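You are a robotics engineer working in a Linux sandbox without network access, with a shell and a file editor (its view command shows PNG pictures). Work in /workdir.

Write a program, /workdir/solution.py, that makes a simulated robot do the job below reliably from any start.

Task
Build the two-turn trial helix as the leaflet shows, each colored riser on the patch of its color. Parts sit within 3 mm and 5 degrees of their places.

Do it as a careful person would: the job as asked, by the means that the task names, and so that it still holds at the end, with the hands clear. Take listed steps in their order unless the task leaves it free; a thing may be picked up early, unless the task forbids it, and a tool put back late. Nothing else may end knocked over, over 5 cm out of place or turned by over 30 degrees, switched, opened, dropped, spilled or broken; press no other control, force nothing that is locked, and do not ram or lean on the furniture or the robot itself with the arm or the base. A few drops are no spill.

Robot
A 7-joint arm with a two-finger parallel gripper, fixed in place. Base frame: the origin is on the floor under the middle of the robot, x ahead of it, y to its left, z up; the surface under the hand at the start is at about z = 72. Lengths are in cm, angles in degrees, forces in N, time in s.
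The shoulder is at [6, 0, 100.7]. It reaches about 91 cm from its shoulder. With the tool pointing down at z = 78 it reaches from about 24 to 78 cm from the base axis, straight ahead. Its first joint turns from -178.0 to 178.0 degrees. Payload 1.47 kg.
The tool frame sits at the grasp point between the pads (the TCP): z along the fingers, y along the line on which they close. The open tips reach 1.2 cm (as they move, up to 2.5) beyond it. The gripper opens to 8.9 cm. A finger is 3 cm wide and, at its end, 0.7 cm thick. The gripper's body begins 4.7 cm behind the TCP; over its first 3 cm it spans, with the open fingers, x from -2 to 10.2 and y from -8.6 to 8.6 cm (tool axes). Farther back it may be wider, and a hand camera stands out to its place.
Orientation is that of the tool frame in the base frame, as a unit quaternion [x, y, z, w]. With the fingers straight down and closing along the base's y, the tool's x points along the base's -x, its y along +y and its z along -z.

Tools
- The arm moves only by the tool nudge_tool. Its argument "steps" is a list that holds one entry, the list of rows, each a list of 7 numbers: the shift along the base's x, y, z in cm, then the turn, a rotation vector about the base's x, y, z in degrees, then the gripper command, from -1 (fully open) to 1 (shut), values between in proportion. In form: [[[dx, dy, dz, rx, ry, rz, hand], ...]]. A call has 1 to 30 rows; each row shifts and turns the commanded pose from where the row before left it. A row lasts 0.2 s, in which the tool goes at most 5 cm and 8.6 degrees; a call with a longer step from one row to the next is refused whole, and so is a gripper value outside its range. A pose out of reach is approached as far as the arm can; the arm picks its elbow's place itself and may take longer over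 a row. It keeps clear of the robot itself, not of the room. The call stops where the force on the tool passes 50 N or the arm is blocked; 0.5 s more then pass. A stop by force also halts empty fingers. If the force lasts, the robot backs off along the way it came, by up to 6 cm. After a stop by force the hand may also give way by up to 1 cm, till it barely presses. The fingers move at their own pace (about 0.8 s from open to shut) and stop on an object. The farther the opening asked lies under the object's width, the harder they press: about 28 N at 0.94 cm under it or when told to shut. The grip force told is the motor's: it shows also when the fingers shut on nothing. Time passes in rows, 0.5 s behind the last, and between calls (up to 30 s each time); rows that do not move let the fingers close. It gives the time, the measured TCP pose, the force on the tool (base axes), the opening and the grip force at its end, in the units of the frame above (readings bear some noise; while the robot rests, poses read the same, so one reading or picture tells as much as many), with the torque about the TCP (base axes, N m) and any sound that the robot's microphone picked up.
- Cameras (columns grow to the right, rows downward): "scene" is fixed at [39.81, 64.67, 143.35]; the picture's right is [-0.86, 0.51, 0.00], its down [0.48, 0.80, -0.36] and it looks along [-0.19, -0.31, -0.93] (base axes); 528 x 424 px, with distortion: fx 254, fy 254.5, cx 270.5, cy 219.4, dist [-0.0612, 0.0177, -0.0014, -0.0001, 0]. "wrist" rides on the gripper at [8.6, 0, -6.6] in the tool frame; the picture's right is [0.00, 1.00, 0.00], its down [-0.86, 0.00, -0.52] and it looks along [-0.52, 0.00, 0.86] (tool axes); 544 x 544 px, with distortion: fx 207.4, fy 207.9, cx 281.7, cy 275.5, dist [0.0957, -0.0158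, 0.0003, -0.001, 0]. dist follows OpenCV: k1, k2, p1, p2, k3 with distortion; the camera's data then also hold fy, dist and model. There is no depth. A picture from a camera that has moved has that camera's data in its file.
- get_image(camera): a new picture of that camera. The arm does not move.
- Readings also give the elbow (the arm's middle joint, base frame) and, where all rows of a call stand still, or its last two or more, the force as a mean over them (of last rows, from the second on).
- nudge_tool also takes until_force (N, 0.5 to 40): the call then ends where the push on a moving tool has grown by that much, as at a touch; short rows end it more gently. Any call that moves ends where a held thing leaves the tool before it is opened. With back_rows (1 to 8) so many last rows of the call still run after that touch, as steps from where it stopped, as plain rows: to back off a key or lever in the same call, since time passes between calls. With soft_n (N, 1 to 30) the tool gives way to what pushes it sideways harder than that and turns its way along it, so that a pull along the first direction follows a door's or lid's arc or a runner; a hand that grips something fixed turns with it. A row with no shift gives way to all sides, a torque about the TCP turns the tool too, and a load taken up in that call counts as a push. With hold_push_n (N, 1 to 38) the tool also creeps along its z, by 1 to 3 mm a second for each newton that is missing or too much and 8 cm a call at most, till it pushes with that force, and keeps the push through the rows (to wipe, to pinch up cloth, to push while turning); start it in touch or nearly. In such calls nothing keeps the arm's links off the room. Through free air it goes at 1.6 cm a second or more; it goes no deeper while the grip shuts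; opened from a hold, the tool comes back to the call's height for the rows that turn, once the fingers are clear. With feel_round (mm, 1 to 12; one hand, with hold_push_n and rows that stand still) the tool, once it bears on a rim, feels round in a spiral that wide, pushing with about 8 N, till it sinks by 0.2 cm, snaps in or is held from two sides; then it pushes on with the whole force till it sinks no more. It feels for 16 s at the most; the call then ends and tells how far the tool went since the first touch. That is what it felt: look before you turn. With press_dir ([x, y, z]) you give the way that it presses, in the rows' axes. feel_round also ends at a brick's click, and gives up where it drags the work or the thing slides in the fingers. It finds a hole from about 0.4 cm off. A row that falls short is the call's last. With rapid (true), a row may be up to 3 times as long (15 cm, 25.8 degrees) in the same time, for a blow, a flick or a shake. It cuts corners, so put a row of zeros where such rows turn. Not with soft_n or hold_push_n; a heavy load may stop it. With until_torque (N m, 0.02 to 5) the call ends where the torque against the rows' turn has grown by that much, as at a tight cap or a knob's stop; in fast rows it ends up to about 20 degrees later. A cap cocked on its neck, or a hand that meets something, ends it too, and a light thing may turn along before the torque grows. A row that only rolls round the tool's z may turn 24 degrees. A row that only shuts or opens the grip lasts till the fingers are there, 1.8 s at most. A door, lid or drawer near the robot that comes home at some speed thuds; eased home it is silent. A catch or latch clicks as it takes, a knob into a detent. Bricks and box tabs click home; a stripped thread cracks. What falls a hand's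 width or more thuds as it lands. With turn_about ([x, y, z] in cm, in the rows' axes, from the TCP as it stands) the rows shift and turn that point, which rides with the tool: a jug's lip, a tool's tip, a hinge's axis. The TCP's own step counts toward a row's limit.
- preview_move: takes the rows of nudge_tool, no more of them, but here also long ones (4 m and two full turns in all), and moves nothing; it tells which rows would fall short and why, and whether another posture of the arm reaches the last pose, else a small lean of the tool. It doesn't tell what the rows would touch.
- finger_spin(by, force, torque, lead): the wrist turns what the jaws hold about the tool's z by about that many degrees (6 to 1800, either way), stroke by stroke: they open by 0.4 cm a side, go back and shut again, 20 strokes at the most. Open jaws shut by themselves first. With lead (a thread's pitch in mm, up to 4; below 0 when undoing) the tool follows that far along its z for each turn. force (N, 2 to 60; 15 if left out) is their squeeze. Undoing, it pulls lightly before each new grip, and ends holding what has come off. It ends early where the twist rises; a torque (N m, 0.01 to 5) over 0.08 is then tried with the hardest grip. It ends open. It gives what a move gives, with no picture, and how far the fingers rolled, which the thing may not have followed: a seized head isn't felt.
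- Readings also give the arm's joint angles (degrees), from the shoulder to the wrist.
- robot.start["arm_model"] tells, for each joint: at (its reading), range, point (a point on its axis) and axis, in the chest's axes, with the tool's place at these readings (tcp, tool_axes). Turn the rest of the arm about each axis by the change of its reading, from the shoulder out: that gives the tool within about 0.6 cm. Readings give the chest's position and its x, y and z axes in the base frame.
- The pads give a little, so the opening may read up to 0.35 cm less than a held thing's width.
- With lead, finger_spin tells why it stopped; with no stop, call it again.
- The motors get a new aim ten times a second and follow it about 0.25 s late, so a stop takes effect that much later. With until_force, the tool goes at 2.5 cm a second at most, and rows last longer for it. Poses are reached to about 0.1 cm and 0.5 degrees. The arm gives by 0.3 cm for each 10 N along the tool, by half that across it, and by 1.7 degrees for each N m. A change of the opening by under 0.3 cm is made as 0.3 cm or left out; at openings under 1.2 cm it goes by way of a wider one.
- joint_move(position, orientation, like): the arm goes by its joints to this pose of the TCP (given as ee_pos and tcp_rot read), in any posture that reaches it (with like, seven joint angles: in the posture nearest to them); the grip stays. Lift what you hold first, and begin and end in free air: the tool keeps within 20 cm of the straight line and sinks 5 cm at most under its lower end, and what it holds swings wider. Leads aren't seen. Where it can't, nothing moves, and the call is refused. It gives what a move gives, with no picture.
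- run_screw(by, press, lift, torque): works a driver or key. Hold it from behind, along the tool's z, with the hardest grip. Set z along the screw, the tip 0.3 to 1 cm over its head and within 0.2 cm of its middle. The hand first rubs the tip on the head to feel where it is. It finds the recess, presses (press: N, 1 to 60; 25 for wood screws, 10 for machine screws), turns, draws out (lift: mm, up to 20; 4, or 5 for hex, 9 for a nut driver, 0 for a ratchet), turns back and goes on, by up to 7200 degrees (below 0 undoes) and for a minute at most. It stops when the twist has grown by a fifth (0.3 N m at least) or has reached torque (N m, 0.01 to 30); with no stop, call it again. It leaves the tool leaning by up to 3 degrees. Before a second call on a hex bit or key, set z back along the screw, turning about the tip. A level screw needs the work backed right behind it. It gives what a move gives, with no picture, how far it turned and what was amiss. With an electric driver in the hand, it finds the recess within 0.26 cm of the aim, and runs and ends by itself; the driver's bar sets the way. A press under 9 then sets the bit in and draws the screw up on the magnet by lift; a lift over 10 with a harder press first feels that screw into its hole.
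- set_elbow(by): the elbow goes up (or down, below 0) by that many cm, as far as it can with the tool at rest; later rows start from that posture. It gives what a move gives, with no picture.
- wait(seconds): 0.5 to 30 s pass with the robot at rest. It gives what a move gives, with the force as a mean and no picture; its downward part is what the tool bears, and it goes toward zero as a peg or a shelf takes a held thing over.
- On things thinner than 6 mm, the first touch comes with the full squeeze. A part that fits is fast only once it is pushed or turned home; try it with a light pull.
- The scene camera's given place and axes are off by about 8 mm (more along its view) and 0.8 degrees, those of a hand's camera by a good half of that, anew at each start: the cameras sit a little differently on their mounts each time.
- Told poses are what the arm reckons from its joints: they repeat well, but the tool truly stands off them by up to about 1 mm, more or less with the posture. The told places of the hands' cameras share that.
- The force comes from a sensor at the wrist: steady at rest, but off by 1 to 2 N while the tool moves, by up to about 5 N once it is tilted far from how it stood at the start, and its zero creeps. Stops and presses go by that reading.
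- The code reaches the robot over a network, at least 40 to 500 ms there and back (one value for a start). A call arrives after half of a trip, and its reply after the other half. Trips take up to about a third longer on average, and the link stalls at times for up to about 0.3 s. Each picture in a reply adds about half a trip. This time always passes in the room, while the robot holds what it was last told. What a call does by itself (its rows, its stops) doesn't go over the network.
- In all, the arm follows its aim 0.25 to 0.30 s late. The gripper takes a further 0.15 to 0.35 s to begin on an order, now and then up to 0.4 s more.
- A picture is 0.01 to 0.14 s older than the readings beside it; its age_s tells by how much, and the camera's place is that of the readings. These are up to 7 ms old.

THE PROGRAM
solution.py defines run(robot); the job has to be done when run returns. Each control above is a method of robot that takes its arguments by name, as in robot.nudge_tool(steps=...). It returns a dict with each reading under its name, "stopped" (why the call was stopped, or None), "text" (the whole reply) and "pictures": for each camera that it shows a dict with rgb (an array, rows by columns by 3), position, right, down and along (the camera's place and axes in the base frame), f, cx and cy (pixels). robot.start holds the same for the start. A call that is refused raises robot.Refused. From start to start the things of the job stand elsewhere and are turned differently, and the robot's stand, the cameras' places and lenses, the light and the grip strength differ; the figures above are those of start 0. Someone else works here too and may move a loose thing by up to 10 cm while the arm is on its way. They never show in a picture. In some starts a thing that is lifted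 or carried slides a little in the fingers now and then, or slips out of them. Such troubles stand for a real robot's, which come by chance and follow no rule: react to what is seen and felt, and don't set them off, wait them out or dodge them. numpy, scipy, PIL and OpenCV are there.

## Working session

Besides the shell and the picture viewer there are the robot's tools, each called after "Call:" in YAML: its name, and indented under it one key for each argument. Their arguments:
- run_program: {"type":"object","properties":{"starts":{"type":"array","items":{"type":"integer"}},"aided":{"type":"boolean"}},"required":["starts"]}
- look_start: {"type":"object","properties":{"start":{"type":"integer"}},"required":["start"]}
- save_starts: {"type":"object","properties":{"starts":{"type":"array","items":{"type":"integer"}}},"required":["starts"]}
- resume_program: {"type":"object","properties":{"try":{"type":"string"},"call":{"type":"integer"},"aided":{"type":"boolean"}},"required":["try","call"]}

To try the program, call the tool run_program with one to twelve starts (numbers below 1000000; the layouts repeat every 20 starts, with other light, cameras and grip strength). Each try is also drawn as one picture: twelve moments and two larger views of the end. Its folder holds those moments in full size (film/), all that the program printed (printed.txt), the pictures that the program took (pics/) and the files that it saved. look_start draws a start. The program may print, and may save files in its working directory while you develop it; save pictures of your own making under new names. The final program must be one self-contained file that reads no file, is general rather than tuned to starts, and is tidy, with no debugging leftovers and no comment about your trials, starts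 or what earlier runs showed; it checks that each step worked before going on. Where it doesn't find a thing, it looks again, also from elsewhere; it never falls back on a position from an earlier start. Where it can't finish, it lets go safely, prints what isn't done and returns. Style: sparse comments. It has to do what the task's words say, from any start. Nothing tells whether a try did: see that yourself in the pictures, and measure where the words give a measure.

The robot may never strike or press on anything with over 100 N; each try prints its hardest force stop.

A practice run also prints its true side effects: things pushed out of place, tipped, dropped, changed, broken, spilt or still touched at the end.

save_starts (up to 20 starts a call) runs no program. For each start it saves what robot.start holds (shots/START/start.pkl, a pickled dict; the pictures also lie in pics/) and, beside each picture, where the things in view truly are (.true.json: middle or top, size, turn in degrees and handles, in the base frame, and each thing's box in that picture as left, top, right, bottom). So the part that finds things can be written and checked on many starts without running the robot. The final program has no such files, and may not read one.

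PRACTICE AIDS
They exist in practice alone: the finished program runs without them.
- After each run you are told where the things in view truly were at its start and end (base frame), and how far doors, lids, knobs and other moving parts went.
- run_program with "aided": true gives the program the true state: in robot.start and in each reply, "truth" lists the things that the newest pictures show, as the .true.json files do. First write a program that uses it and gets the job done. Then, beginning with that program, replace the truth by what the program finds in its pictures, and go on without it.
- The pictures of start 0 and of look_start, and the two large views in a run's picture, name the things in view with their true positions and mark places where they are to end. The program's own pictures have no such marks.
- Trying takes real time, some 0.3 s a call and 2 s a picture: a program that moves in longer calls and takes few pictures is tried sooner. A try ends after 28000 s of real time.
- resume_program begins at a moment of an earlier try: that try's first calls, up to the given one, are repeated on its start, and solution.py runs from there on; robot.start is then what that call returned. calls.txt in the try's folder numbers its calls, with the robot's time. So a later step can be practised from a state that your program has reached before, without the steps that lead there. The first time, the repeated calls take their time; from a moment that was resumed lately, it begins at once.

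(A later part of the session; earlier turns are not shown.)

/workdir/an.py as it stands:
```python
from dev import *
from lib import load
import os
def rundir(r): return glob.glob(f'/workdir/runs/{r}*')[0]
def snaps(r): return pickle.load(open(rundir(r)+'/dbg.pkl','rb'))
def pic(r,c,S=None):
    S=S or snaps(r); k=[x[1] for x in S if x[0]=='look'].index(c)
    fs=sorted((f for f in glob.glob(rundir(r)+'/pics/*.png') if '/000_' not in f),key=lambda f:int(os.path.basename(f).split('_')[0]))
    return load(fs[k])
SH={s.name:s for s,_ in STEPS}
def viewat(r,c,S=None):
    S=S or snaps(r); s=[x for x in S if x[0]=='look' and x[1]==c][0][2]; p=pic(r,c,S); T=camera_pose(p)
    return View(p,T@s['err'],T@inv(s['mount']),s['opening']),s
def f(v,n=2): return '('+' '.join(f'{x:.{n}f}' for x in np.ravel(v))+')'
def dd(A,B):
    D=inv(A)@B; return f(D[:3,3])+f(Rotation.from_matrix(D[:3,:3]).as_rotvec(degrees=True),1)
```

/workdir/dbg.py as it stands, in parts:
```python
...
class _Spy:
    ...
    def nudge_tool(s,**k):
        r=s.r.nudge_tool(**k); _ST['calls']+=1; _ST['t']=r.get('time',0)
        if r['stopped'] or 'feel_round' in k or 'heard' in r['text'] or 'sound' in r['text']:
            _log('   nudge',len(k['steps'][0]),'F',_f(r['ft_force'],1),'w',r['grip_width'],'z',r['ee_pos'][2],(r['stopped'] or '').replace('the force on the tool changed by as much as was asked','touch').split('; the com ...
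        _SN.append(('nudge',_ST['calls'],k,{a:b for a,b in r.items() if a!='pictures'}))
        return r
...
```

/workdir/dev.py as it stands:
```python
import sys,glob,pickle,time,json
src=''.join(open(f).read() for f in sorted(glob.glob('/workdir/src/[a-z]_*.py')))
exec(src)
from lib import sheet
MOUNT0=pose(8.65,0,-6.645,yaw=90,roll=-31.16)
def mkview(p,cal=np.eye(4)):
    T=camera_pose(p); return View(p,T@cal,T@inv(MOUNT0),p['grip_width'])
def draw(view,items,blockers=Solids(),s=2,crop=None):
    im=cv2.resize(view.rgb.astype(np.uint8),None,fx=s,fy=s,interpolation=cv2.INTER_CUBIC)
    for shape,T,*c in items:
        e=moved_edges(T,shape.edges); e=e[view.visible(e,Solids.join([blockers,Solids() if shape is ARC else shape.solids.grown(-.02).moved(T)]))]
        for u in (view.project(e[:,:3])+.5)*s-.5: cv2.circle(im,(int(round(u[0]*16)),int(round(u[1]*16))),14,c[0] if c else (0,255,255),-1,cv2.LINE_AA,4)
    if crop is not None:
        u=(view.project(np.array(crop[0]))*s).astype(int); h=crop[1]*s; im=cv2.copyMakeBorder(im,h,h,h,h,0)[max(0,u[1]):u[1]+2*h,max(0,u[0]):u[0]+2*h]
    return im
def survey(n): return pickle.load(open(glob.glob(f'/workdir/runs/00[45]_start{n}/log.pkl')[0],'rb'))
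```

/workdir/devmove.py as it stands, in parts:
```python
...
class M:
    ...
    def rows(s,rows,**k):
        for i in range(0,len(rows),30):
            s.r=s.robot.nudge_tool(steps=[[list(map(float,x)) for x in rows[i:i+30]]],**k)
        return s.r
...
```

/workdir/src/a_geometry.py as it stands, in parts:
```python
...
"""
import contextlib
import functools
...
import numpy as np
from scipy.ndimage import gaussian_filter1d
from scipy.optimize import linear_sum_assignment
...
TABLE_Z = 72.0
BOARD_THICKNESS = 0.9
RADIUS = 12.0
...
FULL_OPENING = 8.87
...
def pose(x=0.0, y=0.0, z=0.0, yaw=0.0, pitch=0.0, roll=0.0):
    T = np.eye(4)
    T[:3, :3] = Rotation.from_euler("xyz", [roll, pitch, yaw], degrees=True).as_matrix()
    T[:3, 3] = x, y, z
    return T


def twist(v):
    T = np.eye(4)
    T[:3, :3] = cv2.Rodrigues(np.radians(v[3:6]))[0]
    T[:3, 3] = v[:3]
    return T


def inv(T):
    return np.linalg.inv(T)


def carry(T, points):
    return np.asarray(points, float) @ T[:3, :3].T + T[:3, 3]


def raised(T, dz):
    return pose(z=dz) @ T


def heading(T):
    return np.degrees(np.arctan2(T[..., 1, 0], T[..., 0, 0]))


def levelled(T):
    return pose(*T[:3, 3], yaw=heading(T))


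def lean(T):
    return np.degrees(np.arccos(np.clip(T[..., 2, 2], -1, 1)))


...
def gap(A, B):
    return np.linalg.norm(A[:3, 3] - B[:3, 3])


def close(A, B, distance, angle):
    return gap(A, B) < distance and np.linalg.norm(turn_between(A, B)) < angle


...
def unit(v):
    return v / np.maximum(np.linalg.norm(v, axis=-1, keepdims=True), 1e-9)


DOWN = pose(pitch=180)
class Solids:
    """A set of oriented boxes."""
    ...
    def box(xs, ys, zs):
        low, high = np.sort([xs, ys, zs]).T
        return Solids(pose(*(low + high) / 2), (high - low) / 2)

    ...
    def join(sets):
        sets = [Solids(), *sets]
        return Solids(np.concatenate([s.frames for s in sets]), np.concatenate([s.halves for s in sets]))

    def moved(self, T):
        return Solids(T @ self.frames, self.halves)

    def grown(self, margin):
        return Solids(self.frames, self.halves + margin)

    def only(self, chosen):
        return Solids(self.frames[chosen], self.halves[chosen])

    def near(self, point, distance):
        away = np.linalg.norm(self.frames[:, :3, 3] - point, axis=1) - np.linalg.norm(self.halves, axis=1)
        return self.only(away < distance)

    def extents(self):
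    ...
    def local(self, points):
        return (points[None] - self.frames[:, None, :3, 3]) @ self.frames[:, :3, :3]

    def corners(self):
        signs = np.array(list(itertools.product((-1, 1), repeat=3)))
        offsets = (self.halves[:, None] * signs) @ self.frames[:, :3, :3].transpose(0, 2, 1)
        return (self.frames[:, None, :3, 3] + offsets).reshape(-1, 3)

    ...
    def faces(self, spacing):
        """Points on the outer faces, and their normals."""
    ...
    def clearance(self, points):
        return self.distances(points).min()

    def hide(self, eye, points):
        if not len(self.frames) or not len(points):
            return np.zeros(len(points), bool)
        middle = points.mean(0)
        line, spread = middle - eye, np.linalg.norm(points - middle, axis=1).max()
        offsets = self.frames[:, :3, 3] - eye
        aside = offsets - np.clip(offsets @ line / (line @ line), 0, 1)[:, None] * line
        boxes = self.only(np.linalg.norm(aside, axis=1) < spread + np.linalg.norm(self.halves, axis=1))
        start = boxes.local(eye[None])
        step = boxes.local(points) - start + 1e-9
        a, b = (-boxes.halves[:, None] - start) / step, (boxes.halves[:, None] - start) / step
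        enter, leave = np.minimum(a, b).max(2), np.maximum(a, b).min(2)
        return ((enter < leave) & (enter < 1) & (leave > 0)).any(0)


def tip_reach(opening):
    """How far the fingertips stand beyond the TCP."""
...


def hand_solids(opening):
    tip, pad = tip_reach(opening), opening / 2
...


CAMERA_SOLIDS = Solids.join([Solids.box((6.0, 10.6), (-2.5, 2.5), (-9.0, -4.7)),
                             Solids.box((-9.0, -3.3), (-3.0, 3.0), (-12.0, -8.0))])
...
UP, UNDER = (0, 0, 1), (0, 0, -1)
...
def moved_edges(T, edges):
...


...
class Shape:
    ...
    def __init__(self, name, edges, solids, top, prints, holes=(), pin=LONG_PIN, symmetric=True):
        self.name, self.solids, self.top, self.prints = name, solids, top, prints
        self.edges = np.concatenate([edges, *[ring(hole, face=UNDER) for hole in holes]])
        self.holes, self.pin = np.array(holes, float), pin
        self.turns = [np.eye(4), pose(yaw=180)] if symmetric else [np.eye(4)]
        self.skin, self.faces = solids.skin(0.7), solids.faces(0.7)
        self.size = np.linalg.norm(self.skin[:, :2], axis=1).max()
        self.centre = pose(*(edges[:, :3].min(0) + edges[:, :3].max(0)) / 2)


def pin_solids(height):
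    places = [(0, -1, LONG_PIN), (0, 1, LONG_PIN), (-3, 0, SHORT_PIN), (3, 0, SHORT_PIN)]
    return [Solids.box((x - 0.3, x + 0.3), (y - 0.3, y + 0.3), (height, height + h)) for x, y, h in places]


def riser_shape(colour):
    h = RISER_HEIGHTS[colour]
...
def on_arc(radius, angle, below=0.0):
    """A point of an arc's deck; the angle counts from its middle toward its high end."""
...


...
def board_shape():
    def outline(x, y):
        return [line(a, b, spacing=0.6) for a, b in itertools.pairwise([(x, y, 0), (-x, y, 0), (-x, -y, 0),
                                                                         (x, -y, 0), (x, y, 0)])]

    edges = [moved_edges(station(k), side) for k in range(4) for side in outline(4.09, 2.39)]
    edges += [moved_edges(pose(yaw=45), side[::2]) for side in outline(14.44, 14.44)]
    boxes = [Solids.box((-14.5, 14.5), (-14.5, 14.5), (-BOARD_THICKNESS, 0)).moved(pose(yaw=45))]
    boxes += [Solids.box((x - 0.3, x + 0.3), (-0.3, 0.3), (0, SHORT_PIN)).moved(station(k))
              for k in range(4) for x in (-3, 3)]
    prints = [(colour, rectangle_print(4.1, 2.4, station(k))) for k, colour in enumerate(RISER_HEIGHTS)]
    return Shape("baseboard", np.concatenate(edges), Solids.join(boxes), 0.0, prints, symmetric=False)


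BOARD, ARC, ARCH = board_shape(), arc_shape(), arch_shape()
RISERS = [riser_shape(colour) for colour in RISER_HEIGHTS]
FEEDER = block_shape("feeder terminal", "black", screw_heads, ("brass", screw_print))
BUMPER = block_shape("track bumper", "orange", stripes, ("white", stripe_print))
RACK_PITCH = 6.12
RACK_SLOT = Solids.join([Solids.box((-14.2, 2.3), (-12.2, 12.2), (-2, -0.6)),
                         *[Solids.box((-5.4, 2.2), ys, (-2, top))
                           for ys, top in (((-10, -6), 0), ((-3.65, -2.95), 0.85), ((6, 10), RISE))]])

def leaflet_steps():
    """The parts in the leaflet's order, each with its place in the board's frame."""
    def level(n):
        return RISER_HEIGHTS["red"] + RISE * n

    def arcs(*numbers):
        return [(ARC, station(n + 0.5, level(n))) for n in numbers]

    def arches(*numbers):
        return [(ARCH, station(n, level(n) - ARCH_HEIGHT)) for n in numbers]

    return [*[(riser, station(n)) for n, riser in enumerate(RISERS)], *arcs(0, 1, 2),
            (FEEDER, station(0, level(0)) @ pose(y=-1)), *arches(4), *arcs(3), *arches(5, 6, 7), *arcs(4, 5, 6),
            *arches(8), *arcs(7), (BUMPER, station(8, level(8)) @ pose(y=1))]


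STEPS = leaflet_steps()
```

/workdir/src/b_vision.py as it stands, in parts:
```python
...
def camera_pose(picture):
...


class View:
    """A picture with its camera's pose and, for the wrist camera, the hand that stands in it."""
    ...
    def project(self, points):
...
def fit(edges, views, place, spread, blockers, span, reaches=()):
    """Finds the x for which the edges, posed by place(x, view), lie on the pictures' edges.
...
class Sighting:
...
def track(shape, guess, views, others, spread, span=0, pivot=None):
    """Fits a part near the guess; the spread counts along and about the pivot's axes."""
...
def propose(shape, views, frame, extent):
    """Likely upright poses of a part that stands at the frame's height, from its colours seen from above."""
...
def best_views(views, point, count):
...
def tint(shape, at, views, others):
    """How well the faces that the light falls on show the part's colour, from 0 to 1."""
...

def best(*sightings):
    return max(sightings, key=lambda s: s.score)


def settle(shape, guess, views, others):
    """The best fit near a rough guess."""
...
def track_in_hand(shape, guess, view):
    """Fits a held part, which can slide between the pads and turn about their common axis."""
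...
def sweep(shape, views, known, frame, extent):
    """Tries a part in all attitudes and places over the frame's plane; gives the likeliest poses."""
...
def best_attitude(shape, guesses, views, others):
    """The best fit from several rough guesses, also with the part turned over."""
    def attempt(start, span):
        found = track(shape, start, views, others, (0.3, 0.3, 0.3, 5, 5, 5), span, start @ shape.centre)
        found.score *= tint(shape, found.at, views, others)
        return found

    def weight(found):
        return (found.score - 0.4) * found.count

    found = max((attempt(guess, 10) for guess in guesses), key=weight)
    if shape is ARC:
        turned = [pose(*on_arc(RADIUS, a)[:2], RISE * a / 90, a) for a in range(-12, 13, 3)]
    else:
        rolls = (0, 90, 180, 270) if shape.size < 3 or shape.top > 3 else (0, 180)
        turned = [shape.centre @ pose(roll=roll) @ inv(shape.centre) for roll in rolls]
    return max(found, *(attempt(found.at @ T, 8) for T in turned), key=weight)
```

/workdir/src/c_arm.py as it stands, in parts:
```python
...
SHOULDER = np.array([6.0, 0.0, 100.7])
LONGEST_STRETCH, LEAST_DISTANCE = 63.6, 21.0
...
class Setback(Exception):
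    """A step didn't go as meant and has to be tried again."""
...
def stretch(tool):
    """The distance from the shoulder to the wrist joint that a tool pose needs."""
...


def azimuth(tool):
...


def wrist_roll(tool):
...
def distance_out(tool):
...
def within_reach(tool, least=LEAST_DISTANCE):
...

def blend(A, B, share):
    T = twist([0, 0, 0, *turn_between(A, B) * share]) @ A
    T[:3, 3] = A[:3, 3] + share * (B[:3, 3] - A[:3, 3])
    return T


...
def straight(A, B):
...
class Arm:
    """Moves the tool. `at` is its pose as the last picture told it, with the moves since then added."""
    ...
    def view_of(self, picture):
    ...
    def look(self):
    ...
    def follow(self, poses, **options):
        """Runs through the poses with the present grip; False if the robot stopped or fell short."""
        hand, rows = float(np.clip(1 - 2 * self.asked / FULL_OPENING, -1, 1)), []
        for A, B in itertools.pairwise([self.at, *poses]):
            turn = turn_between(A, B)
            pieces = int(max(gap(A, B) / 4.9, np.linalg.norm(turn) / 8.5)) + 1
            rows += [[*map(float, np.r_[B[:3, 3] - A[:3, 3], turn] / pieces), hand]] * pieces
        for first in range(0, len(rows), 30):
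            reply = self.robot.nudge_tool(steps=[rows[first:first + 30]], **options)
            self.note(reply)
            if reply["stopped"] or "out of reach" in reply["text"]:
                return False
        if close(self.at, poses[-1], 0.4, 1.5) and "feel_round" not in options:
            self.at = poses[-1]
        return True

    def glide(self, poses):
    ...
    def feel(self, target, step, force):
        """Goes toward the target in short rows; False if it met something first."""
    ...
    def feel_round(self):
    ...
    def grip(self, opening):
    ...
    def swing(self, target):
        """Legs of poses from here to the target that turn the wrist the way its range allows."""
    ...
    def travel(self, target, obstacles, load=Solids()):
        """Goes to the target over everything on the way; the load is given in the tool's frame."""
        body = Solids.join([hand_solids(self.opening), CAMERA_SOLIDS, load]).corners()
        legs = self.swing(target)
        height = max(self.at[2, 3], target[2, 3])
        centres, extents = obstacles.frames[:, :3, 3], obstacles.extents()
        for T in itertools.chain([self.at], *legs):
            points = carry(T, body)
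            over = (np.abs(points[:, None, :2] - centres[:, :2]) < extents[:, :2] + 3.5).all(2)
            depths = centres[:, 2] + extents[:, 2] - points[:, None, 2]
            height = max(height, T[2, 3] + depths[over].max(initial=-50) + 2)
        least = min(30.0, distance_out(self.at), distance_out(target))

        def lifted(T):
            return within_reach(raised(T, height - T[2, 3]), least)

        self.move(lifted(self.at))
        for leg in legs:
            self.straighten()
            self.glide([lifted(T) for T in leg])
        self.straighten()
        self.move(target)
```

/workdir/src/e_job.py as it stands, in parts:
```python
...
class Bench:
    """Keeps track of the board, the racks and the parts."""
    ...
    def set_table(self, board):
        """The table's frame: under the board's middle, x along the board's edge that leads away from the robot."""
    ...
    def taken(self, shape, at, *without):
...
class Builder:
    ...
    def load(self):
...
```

View /workdir/v/a.png

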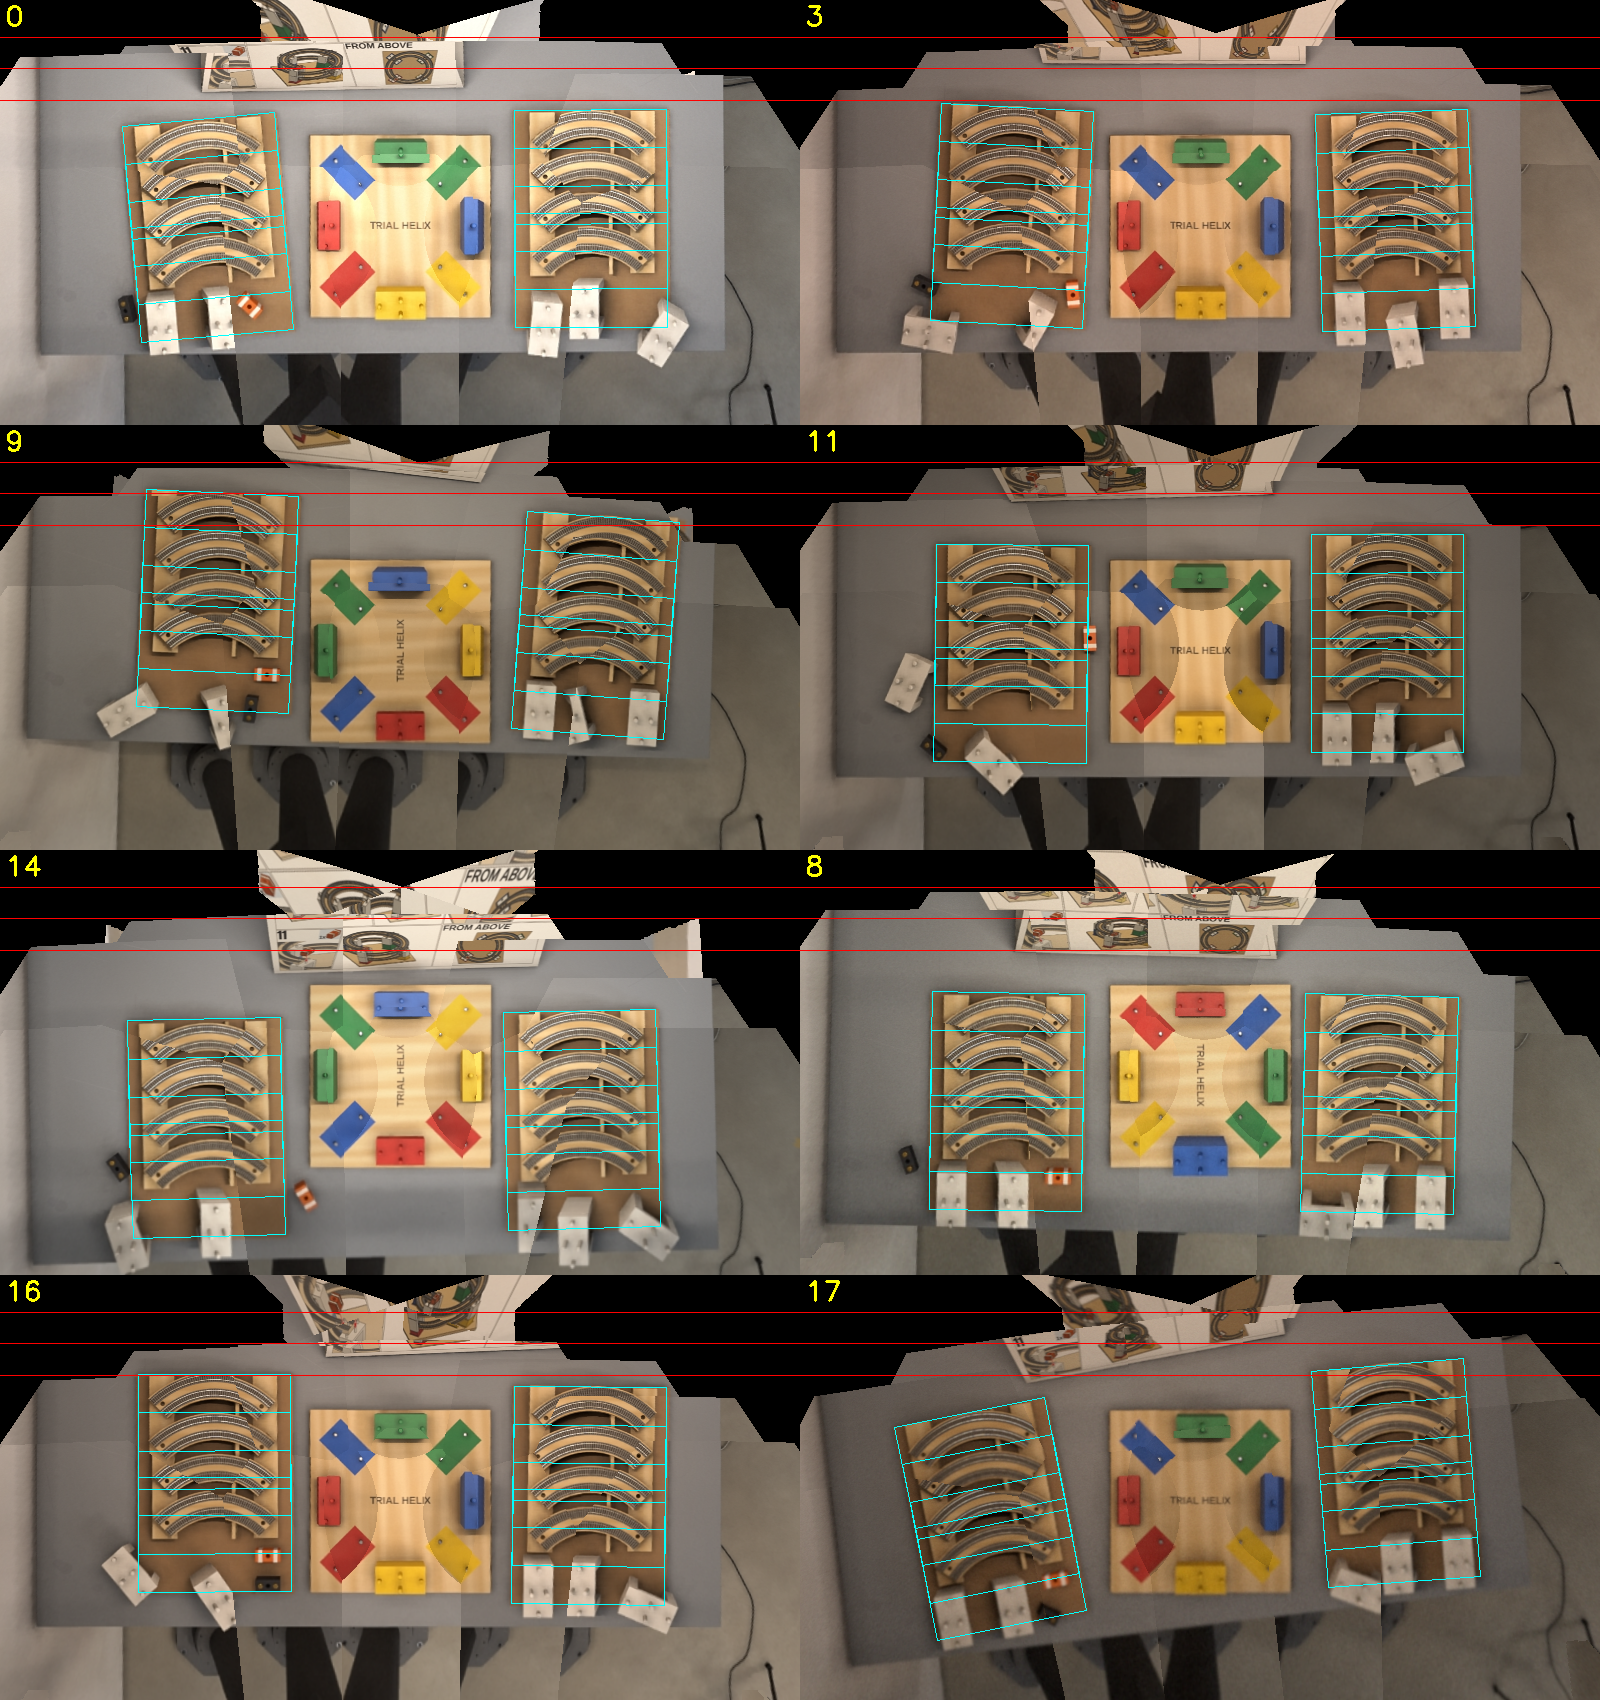

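```bash
cd /workdir && cat > t_a.py <<'E'
from an import *
from scipy.optimize import least_squares
D={**pickle.load(open('det0.pkl','rb')),**pickle.load(open('det10.pkl','rb'))}
for n,pts in ((0,[(137,285),(287,324),(21,357),None]),(3,[(163,164),(167,287),(66,123),(63,304)])):
    B,parts,slots=D[n]; b=Bench(None); b.set_table(B)
    p=pickle.load(open(f'shots/{n}/start.pkl','rb'))['pictures']['scene']; v=View(p,camera_pose(p))
    def ray(u,z): return least_squares(lambda x:v.project(carry(b.table,[x[0],x[1],z]))-u,[15,0]).x
    if n==3: pts=[(185,170),(186,294),(66,123),(63,304)]
    a,c=ray(pts[0],0),ray(pts[1],0); print(n,a,c)
    for z in (20,25,30,35,40): print(z,[f(ray(u,z),1) for u in pts[2:] if u])
E
python3 t_a.py
```

```text
0 [ 22.80652639 -12.31039779] [21.88397062 30.42982206]
20 ['(40.6 -17.5)']
25 ['(38.7 -13.3)']
30 ['(36.9 -9.1)']
35 ['(35.0 -4.8)']
40 ['(33.2 -0.6)']
3 [ 21.88821269 -14.93049666] [27.65224116 25.88435385]
20 ['(47.6 -25.4)', '(47.2 23.7)']
25 ['(43.4 -19.6)', '(43.0 24.7)']
30 ['(39.2 -13.8)', '(38.8 25.7)']
35 ['(35.0 -8.0)', '(34.7 26.7)']
40 ['(30.8 -2.3)', '(30.5 27.7)']
```

```bash
cd /workdir && cp -r src src_v1 && python3 - <<'E'
import re
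p='src/a_geometry.py'; s=open(p).read()
s=s.replace("from scipy.ndimage import gaussian_filter1d","from scipy.ndimage import gaussian_filter1d, maximum_filter")
s=s.replace('''    def only(self, chosen):''','''    def widened(self, margin):
        return self.grown(margin * np.linalg.norm(self.frames[:, :2, :3], axis=1))

    def only(self, chosen):''')
s=s.replace('''        away = np.linalg.norm(self.frames[:, :3, 3] - point, axis=1) - np.linalg.norm(self.halves, axis=1)
        return self.only(away < distance)
''','''        outside = np.maximum(np.abs(self.local(np.array([point]))[:, 0]) - self.halves, 0)
        return self.only(np.linalg.norm(outside, axis=1) < distance)
''')
s=s.replace('''        return self.distances(points).min()

    def hide(self, eye, points):''','''        return self.distances(points).min()

    def crossings(self, start, step):
        """Where lines, given in the boxes' own axes, enter and leave them."""
        a, b = ((side * self.halves[:, None] - start) / (step + 1e-9) for side in (-1, 1))
        return np.minimum(a, b).max(2), np.maximum(a, b).min(2)

    def tops(self, points):
        """The height of the highest face over or under each point."""
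        enter, leave = self.crossings(self.local(points * (1, 1, 0)), self.frames[:, None, 2, :3])
        return np.where(enter < leave, leave, -np.inf).max(0, initial=-np.inf)

    def hide(self, eye, points):''')
s=s.replace('''        step = boxes.local(points) - start + 1e-9
        a, b = (-boxes.halves[:, None] - start) / step, (boxes.halves[:, None] - start) / step
        enter, leave = np.minimum(a, b).max(2), np.maximum(a, b).min(2)
''','''        enter, leave = boxes.crossings(start, boxes.local(points) - start)
''')
s=s.replace('''        self.centre = pose(*(edges[:, :3].min(0) + edges[:, :3].max(0)) / 2)
''','''        self.centre = pose(*(edges[:, :3].min(0) + edges[:, :3].max(0)) / 2)
        self.half = np.array([*np.abs(self.skin[:, :2]).max(0), top / 2])

    def grounded(self, turn):
        """The part's pose when it is turned so and stands on the origin."""
        points = carry(turn, self.skin)
        low, high = points.min(0), points.max(0)
        return pose(*-(low + high)[:2] / 2, -low[2]) @ turn
''')
s=s.replace("(-14.5, 14.5), (-BOARD_THICKNESS, 0))","(-14.5, 14.5), (-3, 0))")
s=s.replace('''

def leaflet_steps():''','''
# The leaflet's stand and the bench's two ends, seen from the middle between the racks.
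LEAFLET = Solids.box((0, 25), (-33, 33), (-10, 34)).moved(pose(15.5, pitch=27))
WALLS = Solids.join([Solids.box((-60, 60), (side * 57, side * 70), (0, 80)) for side in (-1, 1)])


def leaflet_steps():''')
s=s.replace('''STEPS = leaflet_steps()
''','''STEPS = leaflet_steps()


class Part:
    """A part that has been seen. Once built in, it has its `step` and its `home` in the board's frame."""

    def __init__(self, shape, at, strayed=False):
        self.shape, self.at, self.strayed = shape, at, strayed
        self.step = self.home = None
        self.doubts = 0.0

    @property
    def solids(self):
        return self.shape.solids.moved(self.at)

    @property
    def middle(self):
        return carry(self.at, (0, 0, self.shape.top))

    def under(self, solids):
        """The share of the part that has some of the solids over it."""
        points = carry(self.at, self.shape.faces[0])
        return (solids.near(self.middle, self.shape.size + 12).grown(-0.12).tops(points) > points[:, 2]).mean()
''')
open(p,'w').write(s)

p='src/b_vision.py'; s=open(p).read()
s=s.replace('''    """The best fit from several rough guesses, also with the part turned over."""
    def attempt(start, span):
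        found = track(shape, start, views, others, (0.3, 0.3, 0.3, 5, 5, 5), span, start @ shape.centre)
        found.score *= tint(shape, found.at, views, others)
        return found

    def weight(found):
        return (found.score - 0.4) * found.count
''','''    """The best fit from several rough guesses, also with the part turned over."""
    def attempt(start, span):
        found = track(shape, start, views, others, (0.3, 0.3, 0.3, 5, 5, 5), span, start @ shape.centre)
        found.score *= 0 if taken(shape, found.at, others) else tint(shape, found.at, views, others)
        return found

    def weight(found):
        return (found.score - (0.4 if lean(found.at) < 120 else 0.44)) * found.count
''')
s=s.replace('''def best(*sightings):''','''def taken(shape, at, solids):
    """Whether a part could not lie there, because something else does."""
    depths = -solids.distances(shape.solids.moved(at).frames[:, :3, 3])
    return depths.max() > 0.33 or (depths > -0.1).mean() > (0.4 if shape is ARC else 1.0)


def best(*sightings):''')
open(p,'w').write(s)

p='src/c_arm.py'; s=open(p).read()
s=s.replace('''        body = Solids.join([hand_solids(self.opening), CAMERA_SOLIDS, load]).corners()
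        legs = self.swing(target)
        height = max(self.at[2, 3], target[2, 3])
        centres, extents = obstacles.frames[:, :3, 3], obstacles.extents()
        for T in itertools.chain([self.at], *legs):
            points = carry(T, body)
            over = (np.abs(points[:, None, :2] - centres[:, :2]) < extents[:, :2] + 3.5).all(2)
            depths = centres[:, 2] + extents[:, 2] - points[:, None, 2]
            height = max(height, T[2, 3] + depths[over].max(initial=-50) + 2)
''','''        body = Solids.join([hand_solids(self.opening), CAMERA_SOLIDS, load])
        legs = self.swing(target)
        height = max(above(T, body, obstacles.widened(3.5), 2)[2, 3] for T in itertools.chain([self.at], *legs))
''')
s=s.replace('''def blend(A, B, share):''','''def above(tool, body, obstacles, margin):
    """The tool pose, raised until what rides on it is over the obstacles."""
    points = carry(tool, body.corners())
    return raised(tool, max(0.0, (obstacles.near(tool[:3, 3], 22).tops(points) - points[:, 2]).max() + margin))


def backed(tool, distance):
    """The tool drawn back along the steepest line that keeps the pads in their planes."""
    return pose(*distance * unit(UP - tool[2, 1] * tool[:3, 1])) @ tool


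def blend(A, B, share):''')
s=s.replace('''            reply = self.robot.nudge_tool(steps=[rows[first:first + 30]], **options)
''','''            reply = self.robot.nudge_tool(steps=[rows[first:first + 30]], **options)
''')
open(p,'w').write(s)
E
cat > src/d_holds.py <<'E'


# ---------------------------------------------------------------- ways to hold a part and to move it

PLAYS = [(0, 1.1), (0.2, 0.56)]
PAD = np.array([(x, 0, -z) for x in np.linspace(-1.35, 1.35, 10) for z in np.arange(0.15, 2.4, 0.3)])

# The ways that a part can lie, each with a cost for how far that is from upright.
ATTITUDES = [(0, pose()), (14, pose(roll=90)), (14, pose(roll=-90)), (18, pose(pitch=90)), (18, pose(pitch=-90)),
             (30, pose(roll=180))]


class Move:
    """A hold, and where it brings the part: let go at `target`, the part comes to lie at `rest`."""

    def __init__(self, cost, tool, width, target, rest=None):
        self.cost, self.tool, self.width, self.target, self.rest = cost, tool, width, target, rest


def spots(shape):
    """Places for the pads as cost, frame and width: z leaves the part's face, the pads close along y."""
    if shape is ARC:
        return [(abs(a) / 10 + (abs(a) > 30), pose(*on_arc(RADIUS - 0.05, a), yaw=a + 90), 4.1)
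                for a in range(-40, 41, 5)]
    found = []
    for (_, face), quarter in itertools.product(ATTITUDES, (0, 90)):
        frame = pose(z=shape.half[2]) @ face @ pose(yaw=quarter)
        along, across, out = np.abs(shape.half @ frame[:3, :3])
        for x in np.linspace(-1, 1, 7) * max(along - 0.6, min(along + 0.35, 2.0)):
            cost, spot = abs(x) / min(along, 2), frame @ pose(x, 0, out)
            found.append((cost + 2.5 * (across > 3), spot, 2 * across))
            if shape is ARCH and across > 3:
                found += [(cost + 3, spot @ pose(y=leg), 1.3) for leg in (-3, 3)]
    return found


def bearing(shape, tips, width):
    """The area on which each pad bears, for several poses of the fingertips."""
    def area(side):
        points = (PAD + (0, side * (width / 2 - 0.2), 0)) @ tips[:, :3, :3].transpose(0, 2, 1) + tips[:, None, :3, 3]
        return 0.09 * (shape.solids.distances(points.reshape(-1, 3)) < 0).reshape(len(tips), -1).sum(1)

    return np.minimum(area(-1), area(1))


@functools.cache
def holds(shape):
    """Tool poses in the part's frame at several spots, depths and slants, as costs, poses and widths."""
    slants = (0, -7, 7, -14, 14) if shape is ARC else (0,)
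    depths = [(0, 1.2), (0.4, 0.9), (1.8, 0.6)] if shape is ARC else \
        [(0, 1.05), (0.4, 0.8), (1.5, 0.55)] if shape.size < 3 else [(0, 1.8), (0.3, 1.3), (0.6, 0.9)]
    extras, tips = [], []
    for flip, slant, tilt, (shallow, depth) in itertools.product((0, 180), slants, range(-48, 49, 8), depths):
        beyond = depth - 0.25 + 2.05 * np.sin(np.radians(abs(slant)))
        tips.append(pose(z=-0.25, yaw=flip) @ DOWN @ pose(roll=slant) @ pose(pitch=tilt) @ pose(z=beyond))
        extras.append(shallow + abs(slant) / 7)
    costs, tools, widths = [], [], []
    for cost, spot, width in spots(shape):
        area = np.full(len(tips), 1.5) if shape is ARC else bearing(shape, spot @ tips, width)
        firm = area > 0.5
        costs += list((cost + np.array(extras) + 2 * np.maximum(0, 1.2 - area))[firm])
        tools += list((spot @ tips @ pose(z=-tip_reach(width)))[firm])
        widths += [width] * firm.sum()
    return np.array(costs), np.array(tools), widths


def doubt(part, move):
    """Makes the holds that are like one that failed dearer."""
    tools = holds(part.shape)[1]
    unlike = ((tools - move.tool)[:, :3] ** 2).sum(1) @ (3, 3, 3, 0.2)
    part.doubts = part.doubts + 3 * np.exp(-unlike)


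@functools.cache
def hand_points(width, play):
    hand = hand_solids(width + play).moved(pose(z=tip_reach(width) - tip_reach(width + play)))
    tips = np.arange(len(hand.frames)) < 4
    return hand.only(tips).skin(0.55), Solids.join([hand.only(~tips), CAMERA_SOLIDS]).skin(1.1)


def lean_cost(angle):
    return np.where(angle < 57, angle / 30 + (angle / 34) ** 2, np.inf)


def strain(tools):
    """The cost of tool poses for the arm, infinite out of reach."""
    reach, roll = np.maximum(stretch(tools), stretch(raised(tools, 4))), np.abs(wrist_roll(tools))
    angle = lean(tools @ DOWN)
    cost = lean_cost(angle) + np.maximum(0, reach - 62) * 0.7 + np.maximum(0, roll + angle / 3 - 150) * 0.08
    cost += np.maximum(0, LEAST_DISTANCE + 5 - distance_out(tools)) * 0.2 + roll * 0.001
    return np.where((reach > LONGEST_STRETCH) | (distance_out(tools) < LEAST_DISTANCE), np.inf, cost)


def crowding(tool, width, obstacles):
    """The cost of the room that the opened hand has there, infinite with none, and the opening for it."""
    obstacles, choices = obstacles.near(tool[:3, 3], 16), []
    for cost, play in PLAYS:
        tips, body = (carry(tool, points) for points in hand_points(width, play))
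        room = obstacles.near(tips.mean(0), 7).clearance(tips)
        if room > 0.08:
            room = min(room, obstacles.clearance(body) - 0.1)
        if room > 0.08 and obstacles.hide(backed(tool, 300)[:3, 3], np.vstack([tips, body])[::3]).any():
            room = 0
        choices.append((np.inf if room <= 0.08 else cost + 30 * max(0.0, 0.45 - room) ** 2, width + play))
        if room > 0.4:
            break
    return min(choices)


def taking_costs(part):
    costs, tools, _ = holds(part.shape)
    return costs + part.doubts + strain(part.at @ tools)


def moving_costs(part, goal):
    """What each hold costs the arm where the part is and at its goal, for each turn of the part there."""
    tools = holds(part.shape)[1]
    return taking_costs(part) + np.array([strain(goal @ turn @ tools) for turn in part.shape.turns])


def room_at(part, obstacles):
    """A function that tells the crowding of each hold at the part."""
    _, tools, widths = holds(part.shape)
    around = Solids.join([obstacles.near(part.middle, 30), part.solids])
    return functools.cache(lambda h: crowding(part.at @ tools[h], widths[h], around)[0])


def direct_move(part, goal, obstacles):
    """The best move that takes a part straight to a goal, or None."""
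    _, tools, widths = holds(part.shape)
    costs, room, chosen = moving_costs(part, goal), room_at(part, obstacles), None
    for t, h in zip(*np.unravel_index(np.argsort(costs, axis=None), costs.shape)):
        limit, target = chosen.cost if chosen else np.inf, goal @ part.shape.turns[t]
        if costs[t, h] >= limit:
            break
        if costs[t, h] + room(h) < limit:
            cost = costs[t, h] + room(h) + crowding(target @ tools[h], widths[h], obstacles)[0]
            if cost < limit:
                chosen = Move(cost, tools[h], widths[h], target)
    return chosen


def letting_go(shape, attitude, tool, width, slack):
    """The pose in which to let a part go so that it tips by `slack` into an attitude, and how far it falls."""
    axis = unit(np.cross((attitude @ tool)[:3, 2], UNDER))
    released = shape.grounded(twist([0, 0, 0, *axis * slack]) @ attitude)
    fall = max(0.0, 0.5 - carry(released @ tool, np.vstack(hand_points(width, PLAYS[0][1])))[:, 2].min())
    return raised(released, fall), fall


def stopover(part, rests, obstacles):
    """The best move that sets a part down, nearer to upright if it can, or None."""
    shape = part.shape
    _, tools, widths = holds(shape)
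    taking, room, options, chosen = taking_costs(part), room_at(part, obstacles), [], None
    for number, (penalty, attitude, _, prices) in enumerate(rests):
        half, angles = np.abs(attitude[:3, :3] @ shape.half), lean(attitude @ tools @ DOWN)
        steadiness = 0 if shape is ARC else np.degrees(np.arctan2(half[:2].min(), half[2]))
        for slack in (s for s in (0, 12, 22) if s <= 0.6 * steadiness):
            costs = taking + penalty + (slack / 15) ** 2
            bounds = costs + lean_cost(np.abs(angles - slack)) + prices.min()
            options += [(bounds[h], costs[h], h, slack, number) for h in np.flatnonzero(np.isfinite(bounds))]
    for bound, cost, h, slack, number in sorted(options):
        _, attitude, places, prices = rests[number]
        limit = chosen.cost - 0.7 if chosen else np.inf
        if bound >= limit:
            break
        if bound + room(h) >= limit:
            continue
        released, fall = letting_go(shape, attitude, tools[h], widths[h], slack)
        costs = cost + room(h) + 2 * fall + prices + strain(places @ released @ tools[h])
        for k in np.argsort(costs)[:8] if fall < 1.2 else ():
            if costs[k] < limit:
                total = costs[k] + crowding(places[k] @ released @ tools[h], widths[h], obstacles)[0]
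                if total < limit:
                    limit = total
                    chosen = Move(total, tools[h], widths[h], places[k] @ released, places[k] @ attitude)
    return chosen
E
cat > src/e_bench.py <<'E'


# ---------------------------------------------------------------- what is on the table

FOUND, GONE = 0.5, 0.36
SHAPES = [ARC, *RISERS, ARCH, BUMPER, FEEDER]
VIEWING_HAND = Solids.join([hand_solids(FULL_OPENING), CAMERA_SOLIDS])


class Bench:
    """Keeps track of the board, the racks and the parts."""

    def __init__(self, arm):
        self.arm, self.board, self.parts, self.slots = arm, None, [], []
        self.table = pose(z=TABLE_Z)

    @property
    def centre(self):
        """The frame in the middle between the racks."""
        slots = inv(self.table) @ np.array(self.slots or [self.table @ pose(x=13)])
        return self.table @ pose(x=slots[:, 0, 3].mean(), yaw=np.median(heading(slots)))

    def loose(self, shape=None):
        return [p for p in self.parts if p.step is None and shape in (None, p.shape)]

    def built(self):
        return [p for p in self.parts if p.step is not None]

    def open_steps(self):
        return sorted(set(range(len(STEPS))) - {p.step for p in self.built()})

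    def missing(self, shape=None):
        return sum(shape in (None, s) for s, _ in STEPS) - sum(shape in (None, p.shape) for p in self.parts)

    def solids(self, *without):
        return Solids.join([p.solids for p in self.parts if p not in without])

    def obstacles(self, *without):
        fixed = [Solids.box((-150, 150), (-150, 150), (-3, 0)).moved(self.table)]
        if self.board is not None:
            fixed += [BOARD.solids.moved(self.board), LEAFLET.moved(self.centre)]
        return Solids.join([*fixed, self.solids(*without), *[RACK_SLOT.moved(T) for T in self.slots]])

    def surroundings(self, *without):
        return Solids.join([self.obstacles(*without), WALLS.moved(self.centre)])

    def look_from(self, tool, least=LEAST_DISTANCE):
        self.arm.asked, obstacles = FULL_OPENING, self.obstacles()
        tool = above(within_reach(tool, least), VIEWING_HAND, obstacles.widened(1.0), 1.0)
        self.arm.travel(within_reach(tool, least), obstacles)
        return self.arm.look()

    def look_down(self, x, y, turn=0.0, height=19.0, tilt=8.0):
        """A picture with the camera over a point of the table's frame."""
        tool = self.table @ pose(x, y, height, turn + 180) @ DOWN @ pose(pitch=tilt) @ pose(x=-8.6)
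        return self.look_from(tool, 30)

    def set_table(self, board):
        """The table's frame: under the board's middle, x along its edge that leads away from the robot."""
        away = np.degrees(np.arctan2(board[1, 3], board[0, 3]))
        yaw = away + (heading(board) - away) % 90 - 45
        self.table = pose(*board[:2, 3], board[2, 3] - BOARD_THICKNESS, yaw)

    def look_at_board(self):
        return [self.look_down(2, 0, -90, 14, 0), self.look_down(0, 0, 90, 14, 25),
                self.look_down(4, 0, 0, 12, 15), self.look_down(6, 4, 0, 20, -10)]

    def find_board(self, views):
        """Finds the board, and from it how the wrist camera truly sits."""
        level = TABLE_Z + BOARD_THICKNESS
        for turn in (-50, 50, 0, None):
            frame = pose(*self.arm.at[:2, 3], level)
            for rough in itertools.islice(propose(BOARD, views, frame, (60, 60)), 1):
                self.set_table(rough)
                near = self.look_at_board()
                for guess in itertools.islice(propose(BOARD, near, pose(*rough[:3, 3]), (12, 12)), 1):
                    if self.calibrate(guess, near):
                        return
            if turn is not None:
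                self.table = pose(z=TABLE_Z, yaw=azimuth(self.arm.at) + turn)
                views = [*views, self.look_down(50, 0, height=29)]
        raise Setback("the baseboard was not found")

    def calibrate(self, guess, views):
        def place(x, view):
            return view.camera @ inv(twist(x[6:])) @ inv(view.camera) @ guess @ twist(x[:6])

        spread = (1, 1, 0.5, 0.3, 0.3, 3, 0.5, 0.5, 0.5, 0.7, 0.7, 0.7)
        x, score, _ = fit(BOARD.edges, views, place, spread, lambda T, view: Solids(), 0, (14, 10, 7))
        if score > FOUND:
            self.board = levelled(guess @ twist(x[:6]))
            self.set_table(self.board)
            self.arm.mount_error = self.arm.mount_error @ twist(x[6:])
        return score > FOUND

    def fit_board(self, views, point, motion=np.eye(4), looseness=1):
        """How far the board has moved with what is built on it, by the edges around a point."""
        members = [Part(BOARD, self.board), *self.built()]
        edges = np.concatenate([moved_edges(p.at, p.shape.edges) for p in members])
        edges = edges[np.linalg.norm(edges[:, :2] - point[:2], axis=1) < 22]
        pivot = pose(*point)
        blockers = Solids.join([self.solids(*members), self.solids(*self.loose()).moved(motion)]).grown(-0.03)

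        def place(x, view=None):
            return motion @ pivot @ twist(x) @ inv(pivot)

        spread = (0.2 * looseness, 0.2 * looseness, 0.1, 0.03, 0.03, 0.5 * looseness)
        x, score, count = fit(edges, views, place, spread, lambda T, view: blockers, 8 + 4 * looseness)
        return Sighting(levelled(place(x) @ self.board) @ inv(self.board), score, count)

    def align(self, views, point):
        """Follows the board, which slides a little when it is pushed; False if it isn't near its place."""
        found = self.fit_board(views, point)
        if found.score < FOUND:
            found = best(found, self.fit_board(views, point, looseness=4))
        if found.score > GONE:
            self.shift(found.at)
        return found.score > GONE

    def shift(self, motion):
        self.board = motion @ self.board
        for part in self.built():
            part.at = motion @ part.at

    def relocate(self):
        """Looks for the board again within a hand's width of its place."""
        views, point = self.look_at_board(), self.board[:3, 3]
        motions = [pose(x, y) for x, y in itertools.product(np.arange(-10, 11, 2.5), repeat=2) if np.hypot(x, y) < 11]
        motions += [T @ inv(self.board) for T in itertools.islice(propose(BOARD, views, pose(*point), (12, 12)), 1)]
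        found = best(*(self.fit_board(views[:2], point, motion, 5) for motion in motions))
        if found.score > GONE:
            self.shift(found.at)
            self.align(views, self.board[:3, 3])

    def discover(self, shape, views):
        """Adds the missing parts of a shape that the views show standing upright."""
        rest = 1.1 if shape is ARC else BOARD_THICKNESS if shape in RISERS else 0.4
        guesses = propose(shape, views, self.table @ pose(-2, 0, rest), (28, 58))
        fresh = (guess for guess in guesses if self.solids().clearance(Part(shape, guess).middle[None]) > 0.4)
        for guess in itertools.islice(fresh, self.missing(shape) + 12):
            near = best_views(views, carry(guess, (0, 0, shape.top)), 4)
            if near and self.missing(shape):
                found = settle(shape, guess, near, self.solids().near(guess[:3, 3], 15))
                if found.score > FOUND and found.count > 70 and not taken(shape, found.at, self.obstacles()):
                    self.parts.append(Part(shape, found.at))

    def find_slots(self):
        arcs = [levelled(p.at) for p in self.loose(ARC)]
        for A, B in itertools.permutations(arcs, 2):
            x, y, _ = (inv(A) @ B)[:3, 3]
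            if abs(y) < 1 and abs(abs(x) - RACK_PITCH) < 1 and all(gap(A, slot) > 3 for slot in self.slots):
                self.slots.append(raised(A, self.table[2, 3] + 1.2 - A[2, 3]))

    def survey(self):
        points = [(-9, y) for y in (0, -20, -40)] + [(11, y) for y in (-38, -19, 0, 19, 38)] + [(-9, 40), (-9, 20)]
        views = [self.look_down(*point) for point in points]
        for shape in filter(self.missing, SHAPES):
            self.discover(shape, views)
            self.find_slots()

    def recognise(self, views, frame):
        """Adds the missing parts that lie around the frame in any attitude."""
        for shape in SHAPES:
            while self.missing(shape):
                known = self.obstacles().near(frame[:3, 3], 36)
                found = best_attitude(shape, sweep(shape, views, known, frame, 16), views, known)
                if found.score < 0.58 or found.count < 120:
                    break
                self.parts.append(Part(shape, found.at, strayed=True))
                for number in self.open_steps():
                    self.adopt(self.parts[-1], number)

    def adopt(self, part, number):
        """Counts a part as built if it sits in a step's place."""
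        shape, home = STEPS[number]
        for turn in shape.turns if shape is part.shape else ():
            off = inv(self.board @ home @ turn) @ part.at
            if np.linalg.norm(off[:3, 3]) < 0.3 and max(lean(off), abs(heading(off))) < 4.5:
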